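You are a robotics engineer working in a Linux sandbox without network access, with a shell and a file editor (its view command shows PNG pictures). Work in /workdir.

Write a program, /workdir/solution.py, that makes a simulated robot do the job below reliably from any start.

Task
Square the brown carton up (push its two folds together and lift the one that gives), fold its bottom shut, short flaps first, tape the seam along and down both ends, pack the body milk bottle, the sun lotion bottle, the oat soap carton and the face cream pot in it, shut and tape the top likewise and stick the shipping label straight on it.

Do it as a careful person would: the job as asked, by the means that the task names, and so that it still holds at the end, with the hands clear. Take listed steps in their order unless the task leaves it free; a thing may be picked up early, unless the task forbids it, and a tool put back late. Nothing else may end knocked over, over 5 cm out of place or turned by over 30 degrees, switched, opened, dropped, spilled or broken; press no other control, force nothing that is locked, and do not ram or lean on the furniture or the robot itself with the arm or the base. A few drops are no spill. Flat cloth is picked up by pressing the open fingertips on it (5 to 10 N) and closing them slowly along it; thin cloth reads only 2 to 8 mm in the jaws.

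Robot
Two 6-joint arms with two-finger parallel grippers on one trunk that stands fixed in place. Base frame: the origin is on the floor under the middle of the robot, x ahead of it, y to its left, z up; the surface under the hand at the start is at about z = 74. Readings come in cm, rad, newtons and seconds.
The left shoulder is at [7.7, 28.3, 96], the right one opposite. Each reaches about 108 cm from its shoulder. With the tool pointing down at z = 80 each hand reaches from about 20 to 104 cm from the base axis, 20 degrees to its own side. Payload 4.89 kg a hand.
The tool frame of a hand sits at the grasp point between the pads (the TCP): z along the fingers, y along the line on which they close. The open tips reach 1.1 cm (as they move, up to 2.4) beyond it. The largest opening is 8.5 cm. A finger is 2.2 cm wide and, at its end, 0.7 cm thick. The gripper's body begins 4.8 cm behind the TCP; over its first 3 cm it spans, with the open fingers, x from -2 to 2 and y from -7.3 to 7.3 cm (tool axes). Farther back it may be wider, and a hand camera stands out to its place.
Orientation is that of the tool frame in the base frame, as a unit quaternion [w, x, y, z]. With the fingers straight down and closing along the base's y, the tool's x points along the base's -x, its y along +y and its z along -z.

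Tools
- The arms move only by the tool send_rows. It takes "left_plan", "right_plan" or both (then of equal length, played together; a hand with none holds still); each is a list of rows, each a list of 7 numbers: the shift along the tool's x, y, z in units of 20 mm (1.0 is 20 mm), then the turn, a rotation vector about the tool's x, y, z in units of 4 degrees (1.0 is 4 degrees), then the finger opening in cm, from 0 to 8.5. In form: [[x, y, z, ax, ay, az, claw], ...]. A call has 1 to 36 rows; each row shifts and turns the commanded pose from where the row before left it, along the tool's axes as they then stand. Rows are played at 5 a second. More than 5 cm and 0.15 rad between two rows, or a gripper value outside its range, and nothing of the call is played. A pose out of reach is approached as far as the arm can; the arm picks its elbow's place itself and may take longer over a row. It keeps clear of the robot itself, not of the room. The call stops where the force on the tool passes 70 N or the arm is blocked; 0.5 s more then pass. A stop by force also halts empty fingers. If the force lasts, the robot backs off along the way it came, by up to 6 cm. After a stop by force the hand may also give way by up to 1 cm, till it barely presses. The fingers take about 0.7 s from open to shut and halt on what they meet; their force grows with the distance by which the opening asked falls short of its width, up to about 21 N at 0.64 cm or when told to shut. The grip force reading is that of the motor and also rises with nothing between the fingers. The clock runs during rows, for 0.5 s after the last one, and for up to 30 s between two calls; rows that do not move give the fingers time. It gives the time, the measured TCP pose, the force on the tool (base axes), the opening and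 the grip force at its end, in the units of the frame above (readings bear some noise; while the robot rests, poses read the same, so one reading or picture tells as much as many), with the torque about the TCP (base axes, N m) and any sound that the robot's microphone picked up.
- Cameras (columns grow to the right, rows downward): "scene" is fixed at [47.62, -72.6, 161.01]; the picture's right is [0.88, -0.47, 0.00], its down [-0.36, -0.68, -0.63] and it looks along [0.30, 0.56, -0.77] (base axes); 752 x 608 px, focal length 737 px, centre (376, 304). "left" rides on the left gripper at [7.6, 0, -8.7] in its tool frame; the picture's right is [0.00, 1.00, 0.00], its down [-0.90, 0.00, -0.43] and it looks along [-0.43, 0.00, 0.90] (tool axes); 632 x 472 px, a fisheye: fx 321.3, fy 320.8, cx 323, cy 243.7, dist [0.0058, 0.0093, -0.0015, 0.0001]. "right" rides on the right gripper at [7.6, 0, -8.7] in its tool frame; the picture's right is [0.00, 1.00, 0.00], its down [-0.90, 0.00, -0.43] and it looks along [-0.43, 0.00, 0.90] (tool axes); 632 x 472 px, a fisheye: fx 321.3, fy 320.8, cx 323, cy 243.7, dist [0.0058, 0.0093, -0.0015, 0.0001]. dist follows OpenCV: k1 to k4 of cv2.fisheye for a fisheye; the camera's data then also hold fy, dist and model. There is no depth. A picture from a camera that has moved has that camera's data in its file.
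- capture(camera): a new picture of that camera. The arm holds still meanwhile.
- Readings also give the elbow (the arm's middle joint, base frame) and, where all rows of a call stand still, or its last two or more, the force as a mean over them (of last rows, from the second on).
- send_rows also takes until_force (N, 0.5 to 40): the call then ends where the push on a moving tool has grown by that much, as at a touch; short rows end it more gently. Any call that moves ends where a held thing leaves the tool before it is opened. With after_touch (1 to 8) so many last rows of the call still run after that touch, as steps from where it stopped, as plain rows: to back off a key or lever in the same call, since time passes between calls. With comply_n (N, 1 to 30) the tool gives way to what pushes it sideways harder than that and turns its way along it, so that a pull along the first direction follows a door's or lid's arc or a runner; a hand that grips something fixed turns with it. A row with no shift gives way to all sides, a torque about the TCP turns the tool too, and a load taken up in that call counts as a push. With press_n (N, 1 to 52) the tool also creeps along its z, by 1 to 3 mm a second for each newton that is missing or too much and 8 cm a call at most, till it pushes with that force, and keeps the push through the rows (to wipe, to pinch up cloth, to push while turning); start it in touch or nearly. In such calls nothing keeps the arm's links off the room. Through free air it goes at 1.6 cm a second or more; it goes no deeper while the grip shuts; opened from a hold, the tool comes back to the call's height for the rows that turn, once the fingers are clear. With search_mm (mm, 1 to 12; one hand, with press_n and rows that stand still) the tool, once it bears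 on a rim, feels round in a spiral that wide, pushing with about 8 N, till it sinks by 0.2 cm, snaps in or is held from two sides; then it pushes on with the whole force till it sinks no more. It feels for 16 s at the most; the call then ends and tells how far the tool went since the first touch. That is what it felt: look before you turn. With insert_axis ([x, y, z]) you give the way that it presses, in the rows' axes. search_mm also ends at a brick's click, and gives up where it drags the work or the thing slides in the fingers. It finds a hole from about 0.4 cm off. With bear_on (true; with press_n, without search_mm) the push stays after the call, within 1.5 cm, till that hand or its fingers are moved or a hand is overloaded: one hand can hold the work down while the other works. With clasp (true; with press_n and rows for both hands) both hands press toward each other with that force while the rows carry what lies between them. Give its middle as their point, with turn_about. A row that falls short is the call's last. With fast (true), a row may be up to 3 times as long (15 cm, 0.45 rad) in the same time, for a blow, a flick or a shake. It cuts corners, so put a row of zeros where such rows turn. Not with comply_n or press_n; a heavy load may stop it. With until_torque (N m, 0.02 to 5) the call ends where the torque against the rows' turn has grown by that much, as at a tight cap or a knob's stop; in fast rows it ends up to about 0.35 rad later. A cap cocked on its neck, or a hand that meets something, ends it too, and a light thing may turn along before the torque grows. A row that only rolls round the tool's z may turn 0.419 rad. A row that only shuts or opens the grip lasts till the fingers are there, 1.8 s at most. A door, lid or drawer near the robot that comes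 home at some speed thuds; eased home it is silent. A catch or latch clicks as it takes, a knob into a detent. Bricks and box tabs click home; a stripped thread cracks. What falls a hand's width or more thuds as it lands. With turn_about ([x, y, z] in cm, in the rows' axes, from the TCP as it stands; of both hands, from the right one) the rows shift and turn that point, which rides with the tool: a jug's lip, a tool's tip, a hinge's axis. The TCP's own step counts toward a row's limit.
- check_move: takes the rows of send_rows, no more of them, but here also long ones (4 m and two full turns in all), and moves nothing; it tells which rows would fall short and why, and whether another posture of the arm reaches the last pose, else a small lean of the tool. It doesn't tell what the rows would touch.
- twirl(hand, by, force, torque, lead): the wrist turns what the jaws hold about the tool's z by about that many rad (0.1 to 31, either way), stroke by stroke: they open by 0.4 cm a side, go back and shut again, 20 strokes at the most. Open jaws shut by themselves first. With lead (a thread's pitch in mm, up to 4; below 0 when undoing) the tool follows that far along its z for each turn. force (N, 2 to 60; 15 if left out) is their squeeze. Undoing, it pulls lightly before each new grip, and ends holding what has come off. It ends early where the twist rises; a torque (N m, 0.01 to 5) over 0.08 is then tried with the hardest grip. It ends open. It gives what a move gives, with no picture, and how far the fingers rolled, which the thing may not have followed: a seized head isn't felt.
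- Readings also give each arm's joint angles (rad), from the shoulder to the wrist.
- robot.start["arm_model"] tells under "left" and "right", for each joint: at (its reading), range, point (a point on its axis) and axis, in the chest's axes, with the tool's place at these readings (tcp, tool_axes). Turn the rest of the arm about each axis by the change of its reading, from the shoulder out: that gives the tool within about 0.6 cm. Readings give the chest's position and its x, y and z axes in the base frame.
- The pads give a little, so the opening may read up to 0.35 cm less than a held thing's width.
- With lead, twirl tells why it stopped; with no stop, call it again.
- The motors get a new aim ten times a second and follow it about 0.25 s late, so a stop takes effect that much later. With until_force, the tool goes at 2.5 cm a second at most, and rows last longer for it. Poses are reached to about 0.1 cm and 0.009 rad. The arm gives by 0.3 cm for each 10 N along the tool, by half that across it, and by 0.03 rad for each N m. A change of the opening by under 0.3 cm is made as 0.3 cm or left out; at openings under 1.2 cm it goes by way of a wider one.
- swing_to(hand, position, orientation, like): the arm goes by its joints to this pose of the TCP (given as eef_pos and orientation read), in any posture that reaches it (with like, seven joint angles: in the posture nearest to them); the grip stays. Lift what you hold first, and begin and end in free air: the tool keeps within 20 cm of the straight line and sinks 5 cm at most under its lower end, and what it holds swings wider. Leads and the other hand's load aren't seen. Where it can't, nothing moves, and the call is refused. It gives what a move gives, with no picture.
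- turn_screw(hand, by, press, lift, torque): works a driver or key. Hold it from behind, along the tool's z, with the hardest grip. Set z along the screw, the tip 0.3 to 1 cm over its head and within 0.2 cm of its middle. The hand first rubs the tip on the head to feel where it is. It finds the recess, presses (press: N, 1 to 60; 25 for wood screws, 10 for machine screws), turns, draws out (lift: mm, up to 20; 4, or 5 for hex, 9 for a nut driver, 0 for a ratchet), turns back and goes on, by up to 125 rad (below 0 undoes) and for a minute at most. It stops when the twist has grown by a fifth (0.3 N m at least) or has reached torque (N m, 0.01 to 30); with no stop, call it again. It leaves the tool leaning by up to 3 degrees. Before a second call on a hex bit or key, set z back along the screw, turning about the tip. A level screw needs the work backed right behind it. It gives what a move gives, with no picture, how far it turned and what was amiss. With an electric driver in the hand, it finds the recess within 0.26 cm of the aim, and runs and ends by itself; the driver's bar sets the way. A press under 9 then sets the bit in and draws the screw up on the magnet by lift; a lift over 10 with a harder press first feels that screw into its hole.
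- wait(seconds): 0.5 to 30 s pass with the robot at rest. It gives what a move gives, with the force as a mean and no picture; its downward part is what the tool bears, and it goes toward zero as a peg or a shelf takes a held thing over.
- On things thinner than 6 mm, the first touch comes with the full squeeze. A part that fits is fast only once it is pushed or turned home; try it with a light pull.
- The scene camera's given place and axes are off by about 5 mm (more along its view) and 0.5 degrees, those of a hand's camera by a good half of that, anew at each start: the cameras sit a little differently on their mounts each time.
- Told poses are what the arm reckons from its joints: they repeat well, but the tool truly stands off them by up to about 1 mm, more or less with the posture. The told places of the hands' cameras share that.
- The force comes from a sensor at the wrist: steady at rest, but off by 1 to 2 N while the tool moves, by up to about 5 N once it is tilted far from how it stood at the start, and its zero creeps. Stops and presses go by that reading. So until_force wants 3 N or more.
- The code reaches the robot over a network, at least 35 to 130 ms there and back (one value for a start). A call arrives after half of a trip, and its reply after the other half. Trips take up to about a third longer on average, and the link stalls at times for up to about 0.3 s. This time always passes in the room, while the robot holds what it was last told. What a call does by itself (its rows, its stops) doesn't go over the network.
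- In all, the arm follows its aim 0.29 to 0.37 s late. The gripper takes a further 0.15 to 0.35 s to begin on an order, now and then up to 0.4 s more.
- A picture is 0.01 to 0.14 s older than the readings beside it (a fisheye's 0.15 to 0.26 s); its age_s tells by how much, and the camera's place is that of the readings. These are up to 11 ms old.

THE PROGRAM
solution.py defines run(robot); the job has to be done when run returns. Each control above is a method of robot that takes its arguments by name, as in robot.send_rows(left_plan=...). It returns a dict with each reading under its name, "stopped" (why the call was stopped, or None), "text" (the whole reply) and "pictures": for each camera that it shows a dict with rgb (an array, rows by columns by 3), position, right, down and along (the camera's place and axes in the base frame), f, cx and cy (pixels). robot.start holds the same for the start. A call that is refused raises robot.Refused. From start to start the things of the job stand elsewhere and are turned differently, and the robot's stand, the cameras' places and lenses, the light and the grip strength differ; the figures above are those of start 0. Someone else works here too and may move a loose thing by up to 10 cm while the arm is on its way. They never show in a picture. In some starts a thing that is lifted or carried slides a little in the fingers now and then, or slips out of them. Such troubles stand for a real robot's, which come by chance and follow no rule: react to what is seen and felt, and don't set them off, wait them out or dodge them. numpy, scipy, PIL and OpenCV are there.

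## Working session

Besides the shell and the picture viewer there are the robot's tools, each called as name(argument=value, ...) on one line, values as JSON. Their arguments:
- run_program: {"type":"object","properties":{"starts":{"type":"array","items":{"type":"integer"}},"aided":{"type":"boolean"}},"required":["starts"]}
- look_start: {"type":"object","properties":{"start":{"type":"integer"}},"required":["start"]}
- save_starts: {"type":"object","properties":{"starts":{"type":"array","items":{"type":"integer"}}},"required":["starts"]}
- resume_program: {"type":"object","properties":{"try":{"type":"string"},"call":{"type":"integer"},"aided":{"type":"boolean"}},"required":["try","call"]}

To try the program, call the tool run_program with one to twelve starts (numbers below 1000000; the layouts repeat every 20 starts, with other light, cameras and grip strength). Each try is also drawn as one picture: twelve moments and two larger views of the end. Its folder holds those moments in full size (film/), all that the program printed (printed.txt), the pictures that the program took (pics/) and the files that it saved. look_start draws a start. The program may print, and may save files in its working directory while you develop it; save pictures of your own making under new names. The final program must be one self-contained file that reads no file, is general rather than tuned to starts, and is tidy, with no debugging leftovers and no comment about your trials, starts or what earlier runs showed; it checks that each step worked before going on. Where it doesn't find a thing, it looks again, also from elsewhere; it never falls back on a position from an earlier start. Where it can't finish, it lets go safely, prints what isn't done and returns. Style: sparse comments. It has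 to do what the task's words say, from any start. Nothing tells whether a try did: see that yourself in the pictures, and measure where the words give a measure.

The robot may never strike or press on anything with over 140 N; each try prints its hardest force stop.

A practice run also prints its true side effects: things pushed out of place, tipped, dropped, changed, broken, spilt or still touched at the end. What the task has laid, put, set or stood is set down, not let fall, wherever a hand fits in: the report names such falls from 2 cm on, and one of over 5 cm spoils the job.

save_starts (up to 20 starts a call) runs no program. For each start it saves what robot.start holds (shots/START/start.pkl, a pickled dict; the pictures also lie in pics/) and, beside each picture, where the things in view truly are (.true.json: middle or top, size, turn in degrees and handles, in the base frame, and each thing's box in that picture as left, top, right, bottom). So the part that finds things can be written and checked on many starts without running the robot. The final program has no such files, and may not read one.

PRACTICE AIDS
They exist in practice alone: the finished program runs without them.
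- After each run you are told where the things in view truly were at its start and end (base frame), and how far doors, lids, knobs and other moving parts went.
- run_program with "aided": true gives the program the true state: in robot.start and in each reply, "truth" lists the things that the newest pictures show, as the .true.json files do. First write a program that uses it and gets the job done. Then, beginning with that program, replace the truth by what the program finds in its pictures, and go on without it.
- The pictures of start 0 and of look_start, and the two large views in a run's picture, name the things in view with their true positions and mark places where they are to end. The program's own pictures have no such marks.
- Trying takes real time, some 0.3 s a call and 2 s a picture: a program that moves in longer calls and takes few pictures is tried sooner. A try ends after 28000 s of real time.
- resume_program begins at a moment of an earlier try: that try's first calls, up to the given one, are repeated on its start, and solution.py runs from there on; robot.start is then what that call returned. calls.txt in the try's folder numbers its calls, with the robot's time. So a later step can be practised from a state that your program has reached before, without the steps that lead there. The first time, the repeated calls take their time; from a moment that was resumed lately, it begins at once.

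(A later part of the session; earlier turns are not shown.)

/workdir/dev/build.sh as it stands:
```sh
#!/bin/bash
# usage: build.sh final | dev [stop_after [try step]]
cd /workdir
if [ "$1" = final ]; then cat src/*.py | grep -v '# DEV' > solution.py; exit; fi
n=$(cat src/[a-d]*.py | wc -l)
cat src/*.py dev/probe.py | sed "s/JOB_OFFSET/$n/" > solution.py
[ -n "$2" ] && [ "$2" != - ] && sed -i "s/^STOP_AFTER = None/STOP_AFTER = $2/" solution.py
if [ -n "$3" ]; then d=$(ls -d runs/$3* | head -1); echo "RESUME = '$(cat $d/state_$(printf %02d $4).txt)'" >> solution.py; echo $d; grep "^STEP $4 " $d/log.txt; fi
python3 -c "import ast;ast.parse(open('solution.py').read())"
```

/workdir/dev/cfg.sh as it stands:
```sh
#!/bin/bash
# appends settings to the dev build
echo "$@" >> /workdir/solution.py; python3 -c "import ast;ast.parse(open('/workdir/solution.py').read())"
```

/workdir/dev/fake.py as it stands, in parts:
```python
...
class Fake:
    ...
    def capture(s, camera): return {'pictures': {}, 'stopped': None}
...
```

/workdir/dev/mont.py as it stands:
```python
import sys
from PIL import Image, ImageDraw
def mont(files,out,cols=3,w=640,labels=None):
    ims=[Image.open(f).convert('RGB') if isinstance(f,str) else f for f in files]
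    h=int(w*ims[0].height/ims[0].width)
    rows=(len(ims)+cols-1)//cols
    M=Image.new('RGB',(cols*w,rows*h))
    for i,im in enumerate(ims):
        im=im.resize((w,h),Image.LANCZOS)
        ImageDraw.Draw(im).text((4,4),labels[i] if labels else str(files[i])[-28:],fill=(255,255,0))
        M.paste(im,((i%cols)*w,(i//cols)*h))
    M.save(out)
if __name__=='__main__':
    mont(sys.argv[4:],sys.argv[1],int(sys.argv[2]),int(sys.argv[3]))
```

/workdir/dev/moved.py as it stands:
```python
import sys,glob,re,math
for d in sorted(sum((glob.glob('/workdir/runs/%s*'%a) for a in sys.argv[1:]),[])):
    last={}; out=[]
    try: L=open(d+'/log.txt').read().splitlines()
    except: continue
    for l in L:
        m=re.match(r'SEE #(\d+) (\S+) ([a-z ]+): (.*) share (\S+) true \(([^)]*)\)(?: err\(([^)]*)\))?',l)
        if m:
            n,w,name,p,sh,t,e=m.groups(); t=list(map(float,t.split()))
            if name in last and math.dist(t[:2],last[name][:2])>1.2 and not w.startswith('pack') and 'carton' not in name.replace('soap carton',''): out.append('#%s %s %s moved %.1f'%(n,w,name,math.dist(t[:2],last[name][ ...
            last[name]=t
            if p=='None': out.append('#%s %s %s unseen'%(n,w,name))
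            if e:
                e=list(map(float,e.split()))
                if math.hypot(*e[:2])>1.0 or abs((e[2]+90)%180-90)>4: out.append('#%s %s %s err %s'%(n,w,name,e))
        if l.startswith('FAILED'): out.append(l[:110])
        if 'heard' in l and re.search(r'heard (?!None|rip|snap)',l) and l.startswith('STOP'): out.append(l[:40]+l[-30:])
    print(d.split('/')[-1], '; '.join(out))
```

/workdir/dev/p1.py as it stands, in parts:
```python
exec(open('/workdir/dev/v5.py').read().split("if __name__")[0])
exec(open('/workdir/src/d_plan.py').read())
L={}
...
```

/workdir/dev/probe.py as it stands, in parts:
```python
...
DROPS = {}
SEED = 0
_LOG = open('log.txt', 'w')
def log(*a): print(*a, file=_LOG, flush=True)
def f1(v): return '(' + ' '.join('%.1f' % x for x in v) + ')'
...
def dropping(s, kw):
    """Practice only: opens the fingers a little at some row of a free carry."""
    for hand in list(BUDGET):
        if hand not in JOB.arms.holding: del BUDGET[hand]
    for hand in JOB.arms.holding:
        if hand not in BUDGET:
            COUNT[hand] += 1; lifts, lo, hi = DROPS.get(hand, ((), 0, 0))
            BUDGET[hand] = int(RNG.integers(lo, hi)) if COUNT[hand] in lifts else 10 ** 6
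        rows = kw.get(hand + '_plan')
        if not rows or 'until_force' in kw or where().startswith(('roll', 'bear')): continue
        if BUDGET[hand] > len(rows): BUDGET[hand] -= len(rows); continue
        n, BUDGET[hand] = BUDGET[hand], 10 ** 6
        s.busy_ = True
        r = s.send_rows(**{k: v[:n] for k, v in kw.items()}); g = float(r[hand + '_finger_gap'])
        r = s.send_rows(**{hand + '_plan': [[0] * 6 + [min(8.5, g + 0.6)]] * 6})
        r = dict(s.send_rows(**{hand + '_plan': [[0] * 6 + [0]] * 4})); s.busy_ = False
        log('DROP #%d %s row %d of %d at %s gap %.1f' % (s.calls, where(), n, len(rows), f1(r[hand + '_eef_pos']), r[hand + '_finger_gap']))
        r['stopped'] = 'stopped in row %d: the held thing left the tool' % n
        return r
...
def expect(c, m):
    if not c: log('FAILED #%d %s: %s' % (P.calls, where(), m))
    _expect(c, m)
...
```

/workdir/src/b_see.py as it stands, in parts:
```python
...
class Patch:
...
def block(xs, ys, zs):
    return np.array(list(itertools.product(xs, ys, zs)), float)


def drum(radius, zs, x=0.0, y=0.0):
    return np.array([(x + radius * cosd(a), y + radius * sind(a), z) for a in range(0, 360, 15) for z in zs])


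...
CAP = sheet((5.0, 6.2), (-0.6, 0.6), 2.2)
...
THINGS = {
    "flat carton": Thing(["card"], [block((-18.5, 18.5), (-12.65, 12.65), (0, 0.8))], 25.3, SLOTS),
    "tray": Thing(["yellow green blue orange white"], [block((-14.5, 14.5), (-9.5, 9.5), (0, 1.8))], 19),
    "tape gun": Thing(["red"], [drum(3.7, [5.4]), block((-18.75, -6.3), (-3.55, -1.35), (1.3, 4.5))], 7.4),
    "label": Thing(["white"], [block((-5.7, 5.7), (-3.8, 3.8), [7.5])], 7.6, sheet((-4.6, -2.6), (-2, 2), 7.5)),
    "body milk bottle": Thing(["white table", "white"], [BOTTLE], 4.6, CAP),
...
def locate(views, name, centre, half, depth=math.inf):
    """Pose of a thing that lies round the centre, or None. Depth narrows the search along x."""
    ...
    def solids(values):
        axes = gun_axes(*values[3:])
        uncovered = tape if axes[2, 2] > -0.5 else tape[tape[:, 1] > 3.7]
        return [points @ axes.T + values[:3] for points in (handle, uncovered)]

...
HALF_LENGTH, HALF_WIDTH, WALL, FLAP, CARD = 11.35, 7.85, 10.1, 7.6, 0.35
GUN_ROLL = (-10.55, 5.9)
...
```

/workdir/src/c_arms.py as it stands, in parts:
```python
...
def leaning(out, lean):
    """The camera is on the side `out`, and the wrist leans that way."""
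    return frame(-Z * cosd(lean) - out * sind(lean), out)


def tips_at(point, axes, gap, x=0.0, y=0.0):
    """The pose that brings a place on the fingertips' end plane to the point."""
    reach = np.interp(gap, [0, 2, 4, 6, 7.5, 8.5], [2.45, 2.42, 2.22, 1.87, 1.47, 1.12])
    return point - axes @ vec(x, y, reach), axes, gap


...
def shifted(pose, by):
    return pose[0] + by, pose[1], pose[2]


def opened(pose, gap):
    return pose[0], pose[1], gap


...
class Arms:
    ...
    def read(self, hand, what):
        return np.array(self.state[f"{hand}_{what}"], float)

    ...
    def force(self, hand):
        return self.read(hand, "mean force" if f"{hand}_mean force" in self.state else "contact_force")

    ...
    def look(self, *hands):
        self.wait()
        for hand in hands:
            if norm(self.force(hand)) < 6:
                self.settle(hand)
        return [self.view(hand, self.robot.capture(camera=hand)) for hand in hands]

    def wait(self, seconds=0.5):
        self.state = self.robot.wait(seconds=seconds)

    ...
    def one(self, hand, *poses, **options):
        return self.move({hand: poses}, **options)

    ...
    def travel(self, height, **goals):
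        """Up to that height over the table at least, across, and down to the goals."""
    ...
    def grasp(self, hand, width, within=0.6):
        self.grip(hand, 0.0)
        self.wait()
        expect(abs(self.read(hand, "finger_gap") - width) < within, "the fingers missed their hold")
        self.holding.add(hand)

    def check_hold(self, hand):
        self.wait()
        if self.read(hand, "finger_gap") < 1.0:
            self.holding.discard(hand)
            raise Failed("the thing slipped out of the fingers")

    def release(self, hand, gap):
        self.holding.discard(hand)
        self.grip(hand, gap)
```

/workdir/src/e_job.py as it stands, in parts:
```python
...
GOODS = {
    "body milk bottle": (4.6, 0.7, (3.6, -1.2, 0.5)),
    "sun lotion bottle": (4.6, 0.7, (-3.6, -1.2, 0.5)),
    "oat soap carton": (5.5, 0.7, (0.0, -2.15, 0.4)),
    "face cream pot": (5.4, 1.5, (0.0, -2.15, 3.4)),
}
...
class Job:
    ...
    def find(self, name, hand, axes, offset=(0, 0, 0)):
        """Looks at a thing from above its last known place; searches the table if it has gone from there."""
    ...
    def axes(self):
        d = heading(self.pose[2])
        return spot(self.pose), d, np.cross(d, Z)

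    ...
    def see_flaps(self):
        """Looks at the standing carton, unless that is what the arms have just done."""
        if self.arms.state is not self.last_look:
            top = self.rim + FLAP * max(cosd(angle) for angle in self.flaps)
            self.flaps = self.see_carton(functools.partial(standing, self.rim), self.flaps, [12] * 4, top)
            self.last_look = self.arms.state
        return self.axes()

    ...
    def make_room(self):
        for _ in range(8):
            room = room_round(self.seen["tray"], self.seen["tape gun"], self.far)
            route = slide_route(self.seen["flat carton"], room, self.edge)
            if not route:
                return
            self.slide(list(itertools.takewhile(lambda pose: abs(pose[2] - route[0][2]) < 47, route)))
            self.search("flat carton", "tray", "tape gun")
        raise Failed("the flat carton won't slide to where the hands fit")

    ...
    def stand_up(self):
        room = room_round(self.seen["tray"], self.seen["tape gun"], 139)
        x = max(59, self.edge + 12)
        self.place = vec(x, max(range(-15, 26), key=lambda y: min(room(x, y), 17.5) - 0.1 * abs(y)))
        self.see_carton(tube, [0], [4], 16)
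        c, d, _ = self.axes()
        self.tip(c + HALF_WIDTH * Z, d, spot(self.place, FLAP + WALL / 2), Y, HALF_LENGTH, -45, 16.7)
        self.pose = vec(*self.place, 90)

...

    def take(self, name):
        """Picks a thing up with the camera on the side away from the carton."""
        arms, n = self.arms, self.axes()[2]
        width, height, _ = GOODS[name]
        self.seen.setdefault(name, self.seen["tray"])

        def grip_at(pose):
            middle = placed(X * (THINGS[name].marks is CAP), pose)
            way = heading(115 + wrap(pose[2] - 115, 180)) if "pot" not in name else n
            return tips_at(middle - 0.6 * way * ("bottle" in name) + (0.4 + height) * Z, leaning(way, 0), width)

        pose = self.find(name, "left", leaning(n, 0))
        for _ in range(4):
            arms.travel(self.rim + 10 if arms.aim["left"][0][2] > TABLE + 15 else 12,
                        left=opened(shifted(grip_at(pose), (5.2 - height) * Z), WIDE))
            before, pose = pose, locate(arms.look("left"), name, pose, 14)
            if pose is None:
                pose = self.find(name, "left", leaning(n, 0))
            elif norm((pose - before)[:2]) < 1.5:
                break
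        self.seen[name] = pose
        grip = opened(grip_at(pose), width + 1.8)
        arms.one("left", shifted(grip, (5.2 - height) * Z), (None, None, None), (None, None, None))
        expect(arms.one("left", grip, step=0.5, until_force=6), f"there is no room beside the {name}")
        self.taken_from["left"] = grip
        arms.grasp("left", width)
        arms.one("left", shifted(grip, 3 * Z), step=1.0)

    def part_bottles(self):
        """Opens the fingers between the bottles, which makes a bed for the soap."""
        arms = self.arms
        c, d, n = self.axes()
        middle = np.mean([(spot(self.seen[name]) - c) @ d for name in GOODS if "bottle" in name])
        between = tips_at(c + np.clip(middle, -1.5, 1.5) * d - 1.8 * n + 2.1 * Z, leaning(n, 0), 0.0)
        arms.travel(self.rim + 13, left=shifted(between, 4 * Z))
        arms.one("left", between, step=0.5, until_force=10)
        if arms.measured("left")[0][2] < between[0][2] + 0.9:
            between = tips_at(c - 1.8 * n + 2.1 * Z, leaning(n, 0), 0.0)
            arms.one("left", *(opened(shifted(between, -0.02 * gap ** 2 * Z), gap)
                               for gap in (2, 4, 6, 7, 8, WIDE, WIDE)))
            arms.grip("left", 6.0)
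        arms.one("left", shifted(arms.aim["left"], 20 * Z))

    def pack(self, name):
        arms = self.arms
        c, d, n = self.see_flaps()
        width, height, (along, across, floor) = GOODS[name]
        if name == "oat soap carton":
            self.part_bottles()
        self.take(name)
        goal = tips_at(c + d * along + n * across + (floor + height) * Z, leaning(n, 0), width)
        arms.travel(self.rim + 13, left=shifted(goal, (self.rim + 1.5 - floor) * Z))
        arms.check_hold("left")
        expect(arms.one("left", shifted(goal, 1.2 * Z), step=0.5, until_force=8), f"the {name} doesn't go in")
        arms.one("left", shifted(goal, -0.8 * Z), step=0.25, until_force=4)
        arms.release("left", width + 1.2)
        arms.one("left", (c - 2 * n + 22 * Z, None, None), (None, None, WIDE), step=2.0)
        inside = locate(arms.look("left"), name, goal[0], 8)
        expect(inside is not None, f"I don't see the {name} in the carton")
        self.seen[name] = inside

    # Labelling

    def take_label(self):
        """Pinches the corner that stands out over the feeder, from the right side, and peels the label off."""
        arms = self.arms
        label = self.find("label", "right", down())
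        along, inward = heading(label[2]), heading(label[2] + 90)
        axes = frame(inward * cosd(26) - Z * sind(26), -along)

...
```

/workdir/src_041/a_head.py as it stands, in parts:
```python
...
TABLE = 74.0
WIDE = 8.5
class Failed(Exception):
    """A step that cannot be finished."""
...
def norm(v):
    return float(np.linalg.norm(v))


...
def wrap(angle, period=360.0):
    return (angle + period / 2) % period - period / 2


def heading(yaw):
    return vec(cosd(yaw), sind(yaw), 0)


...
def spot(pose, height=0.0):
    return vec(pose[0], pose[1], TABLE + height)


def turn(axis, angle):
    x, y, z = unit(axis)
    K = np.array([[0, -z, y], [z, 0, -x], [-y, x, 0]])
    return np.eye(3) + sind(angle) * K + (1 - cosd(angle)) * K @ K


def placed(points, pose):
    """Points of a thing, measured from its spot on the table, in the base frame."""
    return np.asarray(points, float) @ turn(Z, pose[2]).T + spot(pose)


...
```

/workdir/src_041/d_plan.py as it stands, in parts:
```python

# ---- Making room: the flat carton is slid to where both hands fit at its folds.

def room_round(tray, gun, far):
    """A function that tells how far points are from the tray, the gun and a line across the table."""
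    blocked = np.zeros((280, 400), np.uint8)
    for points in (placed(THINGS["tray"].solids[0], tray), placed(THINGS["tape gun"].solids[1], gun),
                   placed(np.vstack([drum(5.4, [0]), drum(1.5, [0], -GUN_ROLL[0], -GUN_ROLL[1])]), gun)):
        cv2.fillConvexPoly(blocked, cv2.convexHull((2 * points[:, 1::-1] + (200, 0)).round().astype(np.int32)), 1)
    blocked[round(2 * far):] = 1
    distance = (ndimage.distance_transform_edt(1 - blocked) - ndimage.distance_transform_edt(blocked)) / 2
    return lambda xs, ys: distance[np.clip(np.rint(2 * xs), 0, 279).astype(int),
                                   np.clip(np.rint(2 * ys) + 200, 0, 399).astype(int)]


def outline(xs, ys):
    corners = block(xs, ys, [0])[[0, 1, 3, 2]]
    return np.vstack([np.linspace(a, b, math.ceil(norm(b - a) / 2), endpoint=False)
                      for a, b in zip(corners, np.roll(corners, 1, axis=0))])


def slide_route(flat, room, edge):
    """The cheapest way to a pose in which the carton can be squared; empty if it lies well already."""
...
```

```bash
cd /workdir; python3 dev/mont.py view/m112.png 2 632 runs/042_start112/pics/262_left.png runs/042_start112/pics/268_left.png runs/042_start112/pics/265_left.png runs/042_start112/pics/281_left.png 2>&1 | tail -1; ls runs/042_start112/pics | grep png | sed -n 38,46p | tr '\n' ' '; python3 dev/moved.py 0 2>/dev/null | grep -i "moved" | cut -c1-250
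```

```text
FileNotFoundError: [Errno 2] No such file or directory: 'runs/042_start112/pics/262_left.png'
226_left.png 229_left.png 243_left.png 247_left.png 248_right.png 251_left.png 254_left.png 268_left.png 271_left.png 034_start8 #113 search:97 tape gun moved 3.2; #113 search:97 tape gun unseen; #117 search:97 tape gun unseen; #139 search:97 tape gun unseen; #143 search:97 tape gun unseen; #165 search:97 tape gun unseen; #169 search:97 tape gun unseen
036_start8 FAILED #195 pack:521: the body milk bottle doesn't go in; #205 find:109 body milk bottle moved 2.4; FAILED #216 pack:521: the body milk bottle doesn't go in; FAILED #237 pack:521: the body milk bottle doesn't go in; FAILED #258 pack:521: t
040_start0 #4 search:99 label err [1.9, 0.05, 179.44]; #272 take:510 face cream pot moved 5.8
041_start5 #332 find:111 tape gun moved 17.2; #332 find:111 tape gun unseen; #337 search:99 tape gun unseen; #345 search:99 tape gun unseen; #358 find:111 tape gun unseen; #363 search:99 tape gun unseen; #371 search:99 tape gun unseen; #384 find:111 
042_start112 #244 take:518 oat soap carton moved 3.0; FAILED #249 take:526: there is no room beside the oat soap carton; FAILED #270 take:526: there is no room beside the oat soap carton; FAILED #291 take:526: there is no room beside the oat soap car
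042_start5 #277 find:111 face cream pot moved 2.4; STOP #372 798s put_back:80 of 23 rows: sow the measured one heard thud; #391 search:99 tape gun moved 7.5; #391 search:99 tape gun unseen; #395 search:99 tape gun unseen; #399 search:99 tape gun unse
044_start2 #4 search:102 tape gun unseen; #8 search:102 tape gun unseen; #16 search:102 tape gun unseen; #20 search:102 tape gun unseen; #32 search:102 tape gun unseen; #36 search:102 tape gun unseen; STOP #129 271s  of 6 rows: None heard th1s  of 6 
044_start4 STOP #105 243s  of 6 rows: None heard th3s  of 6 rows: None heard thud; #154 find:114 tape gun moved 1.2; STOP #163 375s  of 6 rows: None heard th5s  of 6 rows: None heard thud; STOP #189 419s lay_gun_right:438 of 0 ro438 of 0 rows: None h
045_start19 #128 find:114 tape gun moved 1.7; STOP #137 301s  of 6 rows: None heard th1s  of 6 rows: None heard thud; FAILED #161 lay_gun_right:437: the end of the tape gun's handle isn't free; FAILED #183 lay_gun_right:437: the end of the tape gun's
045_start7 #4 search:102 label err [1.02, -0.04, 1.31]; STOP #104 242s take_gun:401 of 6 rows: N401 of 6 rows: None heard thud; #183 find:114 tape gun moved 2.2; #239 find:114 tape gun moved 2.0; STOP #247 518s take_gun:401 of 6 rows: N401 of 6 rows:
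```

```bash
cd /workdir; python3 dev/mont.py view/m112.png 2 632 runs/042_start112/pics/281_left.png runs/042_start112/pics/284_left.png 2>&1 | tail -1; grep -B3 -A1 "FAILED #249" runs/042_start112/log.txt | cut -c1-260
```

```text
SEE #247 take:518 oat soap carton: (81.9 33.3 -62.6) share 0.97 true (81.9 33.3 117.0) err(-0.01 -0.03 0.44) (0.1s)
  #248 503s take:525 l(82.0 33.2 81.5) F(0.2 0.1 -0.1) g7.3 C(63.2 -7.3 79.2)160/90 mid(65.50 0.00 79.20) W88 Bb90 Ft-60 Bt-61 
  #249 505s take:526 l(82.0 33.3 79.8) F(-0.5 -0.4 1.5) g7.4 C(63.2 -7.3 79.2)160/90 mid(65.50 0.00 79.20) W88 Bb90 Ft-60 Bt-61 ['stopped in row 6 (left hand): the force on the tool changed by as much as was asked; the c']
FAILED #249 take:526: there is no room beside the oat soap carton
  #250 506s let_go:70 l(82.0 33.3 79.8) F(-0.3 0.1 0.7) g8.5 C(63.2 -7.3 79.2)160/90 mid(65.50 0.00 79.20) W88 Bb90 Ft-60 Bt-61 
```

View /workdir/view/m112.png

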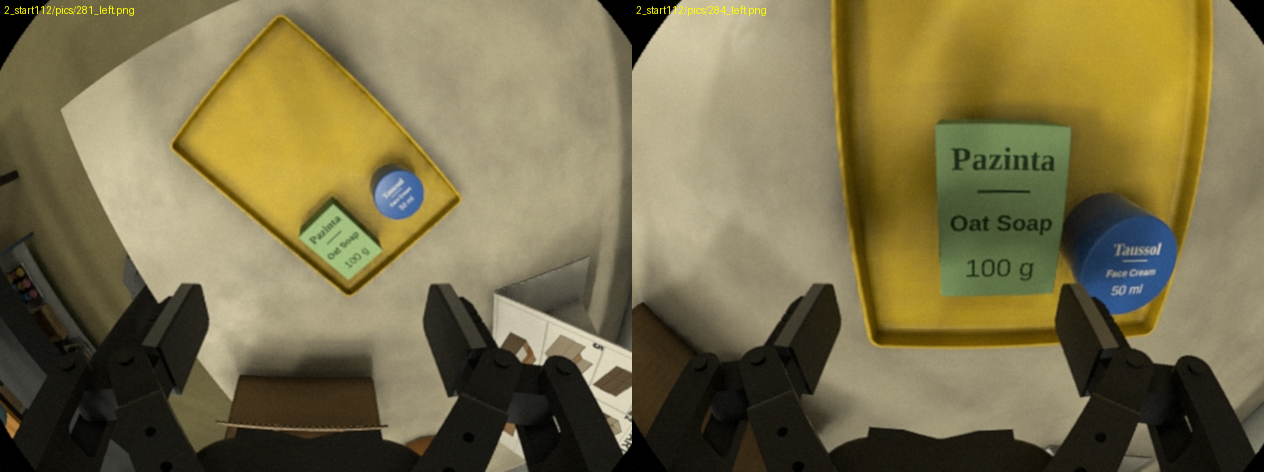

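```bash
cd /workdir; python3 - <<'E'
p='src/d_plan.py'; s=open(p).read()
a=s.index('def room_round'); b=s.index('def outline(')
s=s[:a]+'''def room_round(solids, far=139):
    """A function that tells how far points on the table are from the solids and from a line across the table."""
    blocked = np.zeros((280, 400), np.uint8)
    for points in solids:
        cv2.fillConvexPoly(blocked, cv2.convexHull((2 * points[:, 1::-1] + (200, 0)).round().astype(np.int32)), 1)
    blocked[round(2 * far):] = 1
    distance = (ndimage.distance_transform_edt(1 - blocked) - ndimage.distance_transform_edt(blocked)) / 2
    return lambda xs, ys: distance[np.clip(np.rint(2 * xs), 0, 279).astype(int),
                                   np.clip(np.rint(2 * ys) + 200, 0, 399).astype(int)]


def kit(seen):
    """The solids of the tray and the tape gun."""
    gun = [THINGS["tape gun"].solids[1], np.vstack([drum(5.4, [0]), drum(1.5, [0], -GUN_ROLL[0], -GUN_ROLL[1])])]
    return [placed(THINGS["tray"].solids[0], seen["tray"]), *(placed(points, seen["tape gun"]) for points in gun)]


'''+s[b:]
s=s.replace("# ---- Making room: the flat carton is slid to where both hands fit at its folds.","# ---- Making room: things are slid to where the fingers fit beside them.")
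open(p,'w').write(s)
p='src/e_job.py'; s=open(p).read()
s=s.replace('''            room = room_round(self.seen["tray"], self.seen["tape gun"], self.far)
            route = slide_route(self.seen["flat carton"], room, self.edge)
''','''            route = slide_route(self.seen["flat carton"], room_round(kit(self.seen), self.far), self.edge)
''')
s=s.replace('room = room_round(self.seen["tray"], self.seen["tape gun"], 139)','room = room_round(kit(self.seen))')
a=s.index('    def take(self, name):'); b=s.index('    def part_bottles(')
s=s[:a]+'''    def drag_clear(self, name, grip):
        """Draws a thing by its top away from its neighbours and from the tray's rim."""
        arms, pose, half = self.arms, self.seen[name], GOODS[name][0] / 2
        arms.one("left", shifted(grip, 22 * Z))
        views = arms.look("left")
        others = {other: locate(views, other, pose, 18) for other in GOODS if other != name}
        corners = placed(block((-14.3, 14.3), (-9.3, 9.3), [0]), self.seen["tray"])
        room = room_round([placed(THINGS[other].solids[0], at) for other, at in others.items() if at is not None]
                          + [corners[[a, b]] for a, b in ((0, 1), (1, 3), (3, 2), (2, 0))])
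        needed = np.vstack([outline((-1.5, 1.5), (-half - 2.2, half + 2.2)) @ grip[1].T + grip[0],
                            placed(THINGS[name].solids[0] * 0.9, pose)])
        shift = max((reach * heading(yaw) for reach in (1.5, 3, 4.5, 6) for yaw in range(0, 360, 15)),
                    key=lambda way: min(room(*(needed + way)[:, :2].T).min(), 1.5) - 0.1 * norm(way))
        on_top = tips_at(spot(pose, 2.5), grip[1], 1.5)
        arms.one("left", shifted(on_top, 8 * Z), (None, None, None), (None, None, None))
        expect(not arms.one("left", on_top, step=0.5, until_force=4), f"the {name} isn't under the fingertips")
        arms.wait()
        pressing = shifted(arms.aim["left"], (arms.force("left")[2] - 7) / 25 * Z)
        arms.one("left", pressing, shifted(pressing, shift), shifted(pressing, shift + 3 * Z), step=0.5)
        self.seen[name] = pose + shift

    def take(self, name):
        """Picks a thing up with the camera on the side away from the carton."""
        arms, n = self.arms, self.axes()[2]
        width, height, _ = GOODS[name]
        self.seen.setdefault(name, self.seen["tray"])

        def grip_at(pose):
            middle = placed(X * (THINGS[name].marks is CAP), pose)
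            way = heading(115 + wrap(pose[2] - 115, 180)) if "pot" not in name else n
            return tips_at(middle - 0.6 * way * ("bottle" in name) + (0.4 + height) * Z, leaning(way, 0), width)

        pose = self.find(name, "left", leaning(n, 0))
        for _ in range(4):
            arms.travel(self.rim + 10 if arms.aim["left"][0][2] > TABLE + 15 else 12,
                        left=opened(shifted(grip_at(pose), (5.2 - height) * Z), WIDE))
            before, pose = pose, locate(arms.look("left"), name, pose, 14)
            if pose is None:
                pose = self.find(name, "left", leaning(n, 0))
            elif norm((pose - before)[:2]) < 1.5:
                break
        self.seen[name] = pose
        grip = opened(grip_at(pose), width + 1.8)
        arms.one("left", shifted(grip, (5.2 - height) * Z), (None, None, None), (None, None, None))
        if not arms.one("left", grip, step=0.5, until_force=6):
            self.drag_clear(name, grip)
            raise Failed(f"there was no room beside the {name}")
        self.taken_from["left"] = grip
        arms.grasp("left", width)
        arms.one("left", shifted(grip, 3 * Z), step=1.0)

'''+s[b:]
a=s.index('    def pack(self, name):'); b=s.index('    # Labelling')
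s=s[:a]+'''    def is_packed(self, name):
        arms = self.arms
        c, _, n = self.axes()
        arms.travel(22, left=(c - 2 * n + 22 * Z, leaning(n, 0), WIDE))
        pose = locate(arms.look("left"), name, c, 11)
        if pose is None or any(abs(turn(Z, -self.pose[2]) @ (spot(pose) - c)) > (HALF_LENGTH, HALF_WIDTH, 1)):
            return False
        self.seen[name] = pose
        return True

    def pack(self, name):
        arms = self.arms
        c, d, n = self.see_flaps()
        width, height, (along, across, floor) = GOODS[name]
        if name in self.seen and self.is_packed(name):
            return
        if name == "oat soap carton":
            self.part_bottles()
        self.take(name)
        goal = tips_at(c + d * along + n * across + (floor + height) * Z, leaning(n, 0), width)
        arms.travel(self.rim + 13, left=shifted(goal, (self.rim + 1.5 - floor) * Z))
        arms.check_hold("left")
        expect(arms.one("left", shifted(goal, 1.2 * Z), step=0.5, until_force=8), f"the {name} doesn't go in")
        arms.one("left", shifted(goal, -0.8 * Z), step=0.25, until_force=4)
        arms.release("left", width + 1.2)
        arms.one("left", (c - 2 * n + 22 * Z, None, None), step=2.0)
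        expect(self.is_packed(name), f"I don't see the {name} in the carton")

'''+s[b:]
open(p,'w').write(s)
E
grep -n "lay_gun_right\|room_round" src/*.py dev/*.py | head; sed -n '/^STEP 11 /,/^STEP 12 /p' runs/042_start112/log.txt | cut -c1-110
```

```text
src/d_plan.py:5:def room_round(solids, far=139):
src/e_job.py:182:            route = slide_route(self.seen["flat carton"], room_round(kit(self.seen), self.far), self.edge)
src/e_job.py:249:        room = room_round(kit(self.seen))
src/e_job.py:416:    def lay_gun_right(self, gun, side):
src/e_job.py:459:            self.lay_gun_right(gun, side)
src/e_job.py:577:        room = room_round([placed(THINGS[other].solids[0], at) for other, at in others.items() if at is not None]
dev/dry3.py:10:    job.overview(); f.report(LIM); job.lay_gun_right(gun,side); r=f.report(LIM)
dev/p1.py:15:    room=room_round(P['tray'],P['tape gun'],far); route=slide_route(flat,room,edge)
STEP 11 pack the sun lotion bottle: call 206, 435 s
  #207 438s see_carton:128 l(68.9 10.3 110.8) F(-1.2 -0.6 -0.9) g8.5 r(61.9 -10.5 110.9) F(-0.7 0.6 -0.5) g8.5
  #208 438s see_carton:130 wait  C(63.2 -7.3 79.2)160/90 mid(65.50 0.00 79.20) W88 Fb90 Bb90 Ft-60 Bt-61 
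FIT #210 see_carton:137 (65.48 -0.04 161.46 0.70 0.08 -63.32 -63.56) share 0.94 | C(63.2 -7.3 79.2)160/90 mid(
FIT #210 see_carton:137 (65.48 -0.04 161.46 0.70 0.07 -63.31 -63.56) share 0.94 | C(63.2 -7.3 79.2)160/90 mid(
  #211 442s find:110 l(81.2 39.4 101.0) F(-0.3 0.1 0.2) g8.5 C(63.2 -7.3 79.2)160/90 mid(65.50 0.00 79.20) W88
  #212 443s find:111 wait  C(63.2 -7.3 79.2)160/90 mid(65.50 0.00 79.20) W88 Fb90 Ft-60 Bt-61 
SEE #213 find:111 sun lotion bottle: (82.5 45.9 116.5) share 0.97 true (82.5 45.9 117.0) err(-0.01 -0.01 -0.50
  #214 446s take:516 l(82.3 46.2 81.7) F(0.1 -0.3 0.9) g8.5 C(63.2 -7.3 79.2)160/90 mid(65.50 0.00 79.20) W88 
  #215 448s take:518 wait  C(63.2 -7.3 79.2)160/90 mid(65.50 0.00 79.20) W88 Fb90 Ft-60 Bt-61 
SEE #216 take:518 sun lotion bottle: (82.6 45.6 117.1) share 0.94 true (82.5 45.9 117.0) err(-0.33 0.02 0.11) 
  #217 449s take:525 l(82.4 45.9 81.7) F(0.1 0.1 0.1) g6.4  
  #218 451s take:526 l(82.4 45.9 77.2) F(-0.1 0.2 0.6) g6.4  
  #219 454s take:528 l(82.4 45.9 77.2) F(-0.1 -0.0 0.3) g4.6  
  #220 455s take:528 wait   
  #221 456s take:529 l(82.4 45.9 80.2) F(-0.4 -0.2 -1.6) g4.6  
  #222 461s pack:554 l(68.5 -2.3 88.6) F(-0.4 0.3 -0.1) g4.6  
  #223 462s pack:555 wait   
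  #224 467s pack:556 l(68.5 -2.3 78.5) F(-0.4 -0.1 -0.5) g4.6  
  #225 469s pack:557 l(68.5 -2.3 77.6) F(-0.6 -0.1 0.8) g4.6  ['stopped in row 6 (left hand): the force on the
  #226 470s pack:558 l(68.5 -2.3 77.6) F(-0.6 0.0 0.4) g5.8  
  #227 473s pack:559 l(64.8 -1.9 96.0) F(0.1 -0.3 0.0) g8.5  
  #228 474s pack:560 wait   
SEE #229 pack:560 sun lotion bottle: (67.9 -2.3 -108.2) share 0.95 true (68.0 -2.3 73.0) err(-0.11 0.06 178.77
STEP 12 pack the oat soap carton: call 229, 474 s
```

```bash
cd /workdir; python3 - <<'E'
p='dev/probe.py'; s=open(p).read()
s=s.replace('''            BUDGET[hand] = int(RNG.integers(lo, hi)) if COUNT[hand] in lifts else 10 ** 6
''','''            if lifts == 'each':
                COUNT[JOB.at] += 1; lifts = (COUNT[hand],) * (COUNT[JOB.at] == 1 and RNG.random() < CHANCE)
            BUDGET[hand] = int(RNG.integers(lo, hi)) if COUNT[hand] in lifts else 10 ** 6
''').replace("SEED = 0\n","SEED = 0\nCHANCE = 1\n")
s=s.replace('''        r['stopped'] = 'stopped in row %d''','''        s.busy_ = True; s.wait(seconds=2); c = s.capture(camera='scene'); s.busy_ = False
        log('LANDED', '; '.join('%s %s yaw %.0f tilt %.0f' % (n[:9], f1(s.T[n]['centre']), s.T[n]['yaw'], s.T[n]['tilt']) for n in GOODS if n in s.T))
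        r['stopped'] = 'stopped in row %d''')
open(p,'w').write(s)
E
dev/build.sh dev 17 && dev/cfg.sh "DROPS={'left': ('each', 2, 25)}; SEED=1; CHANCE=0.75"
```

```text
(no output)
```

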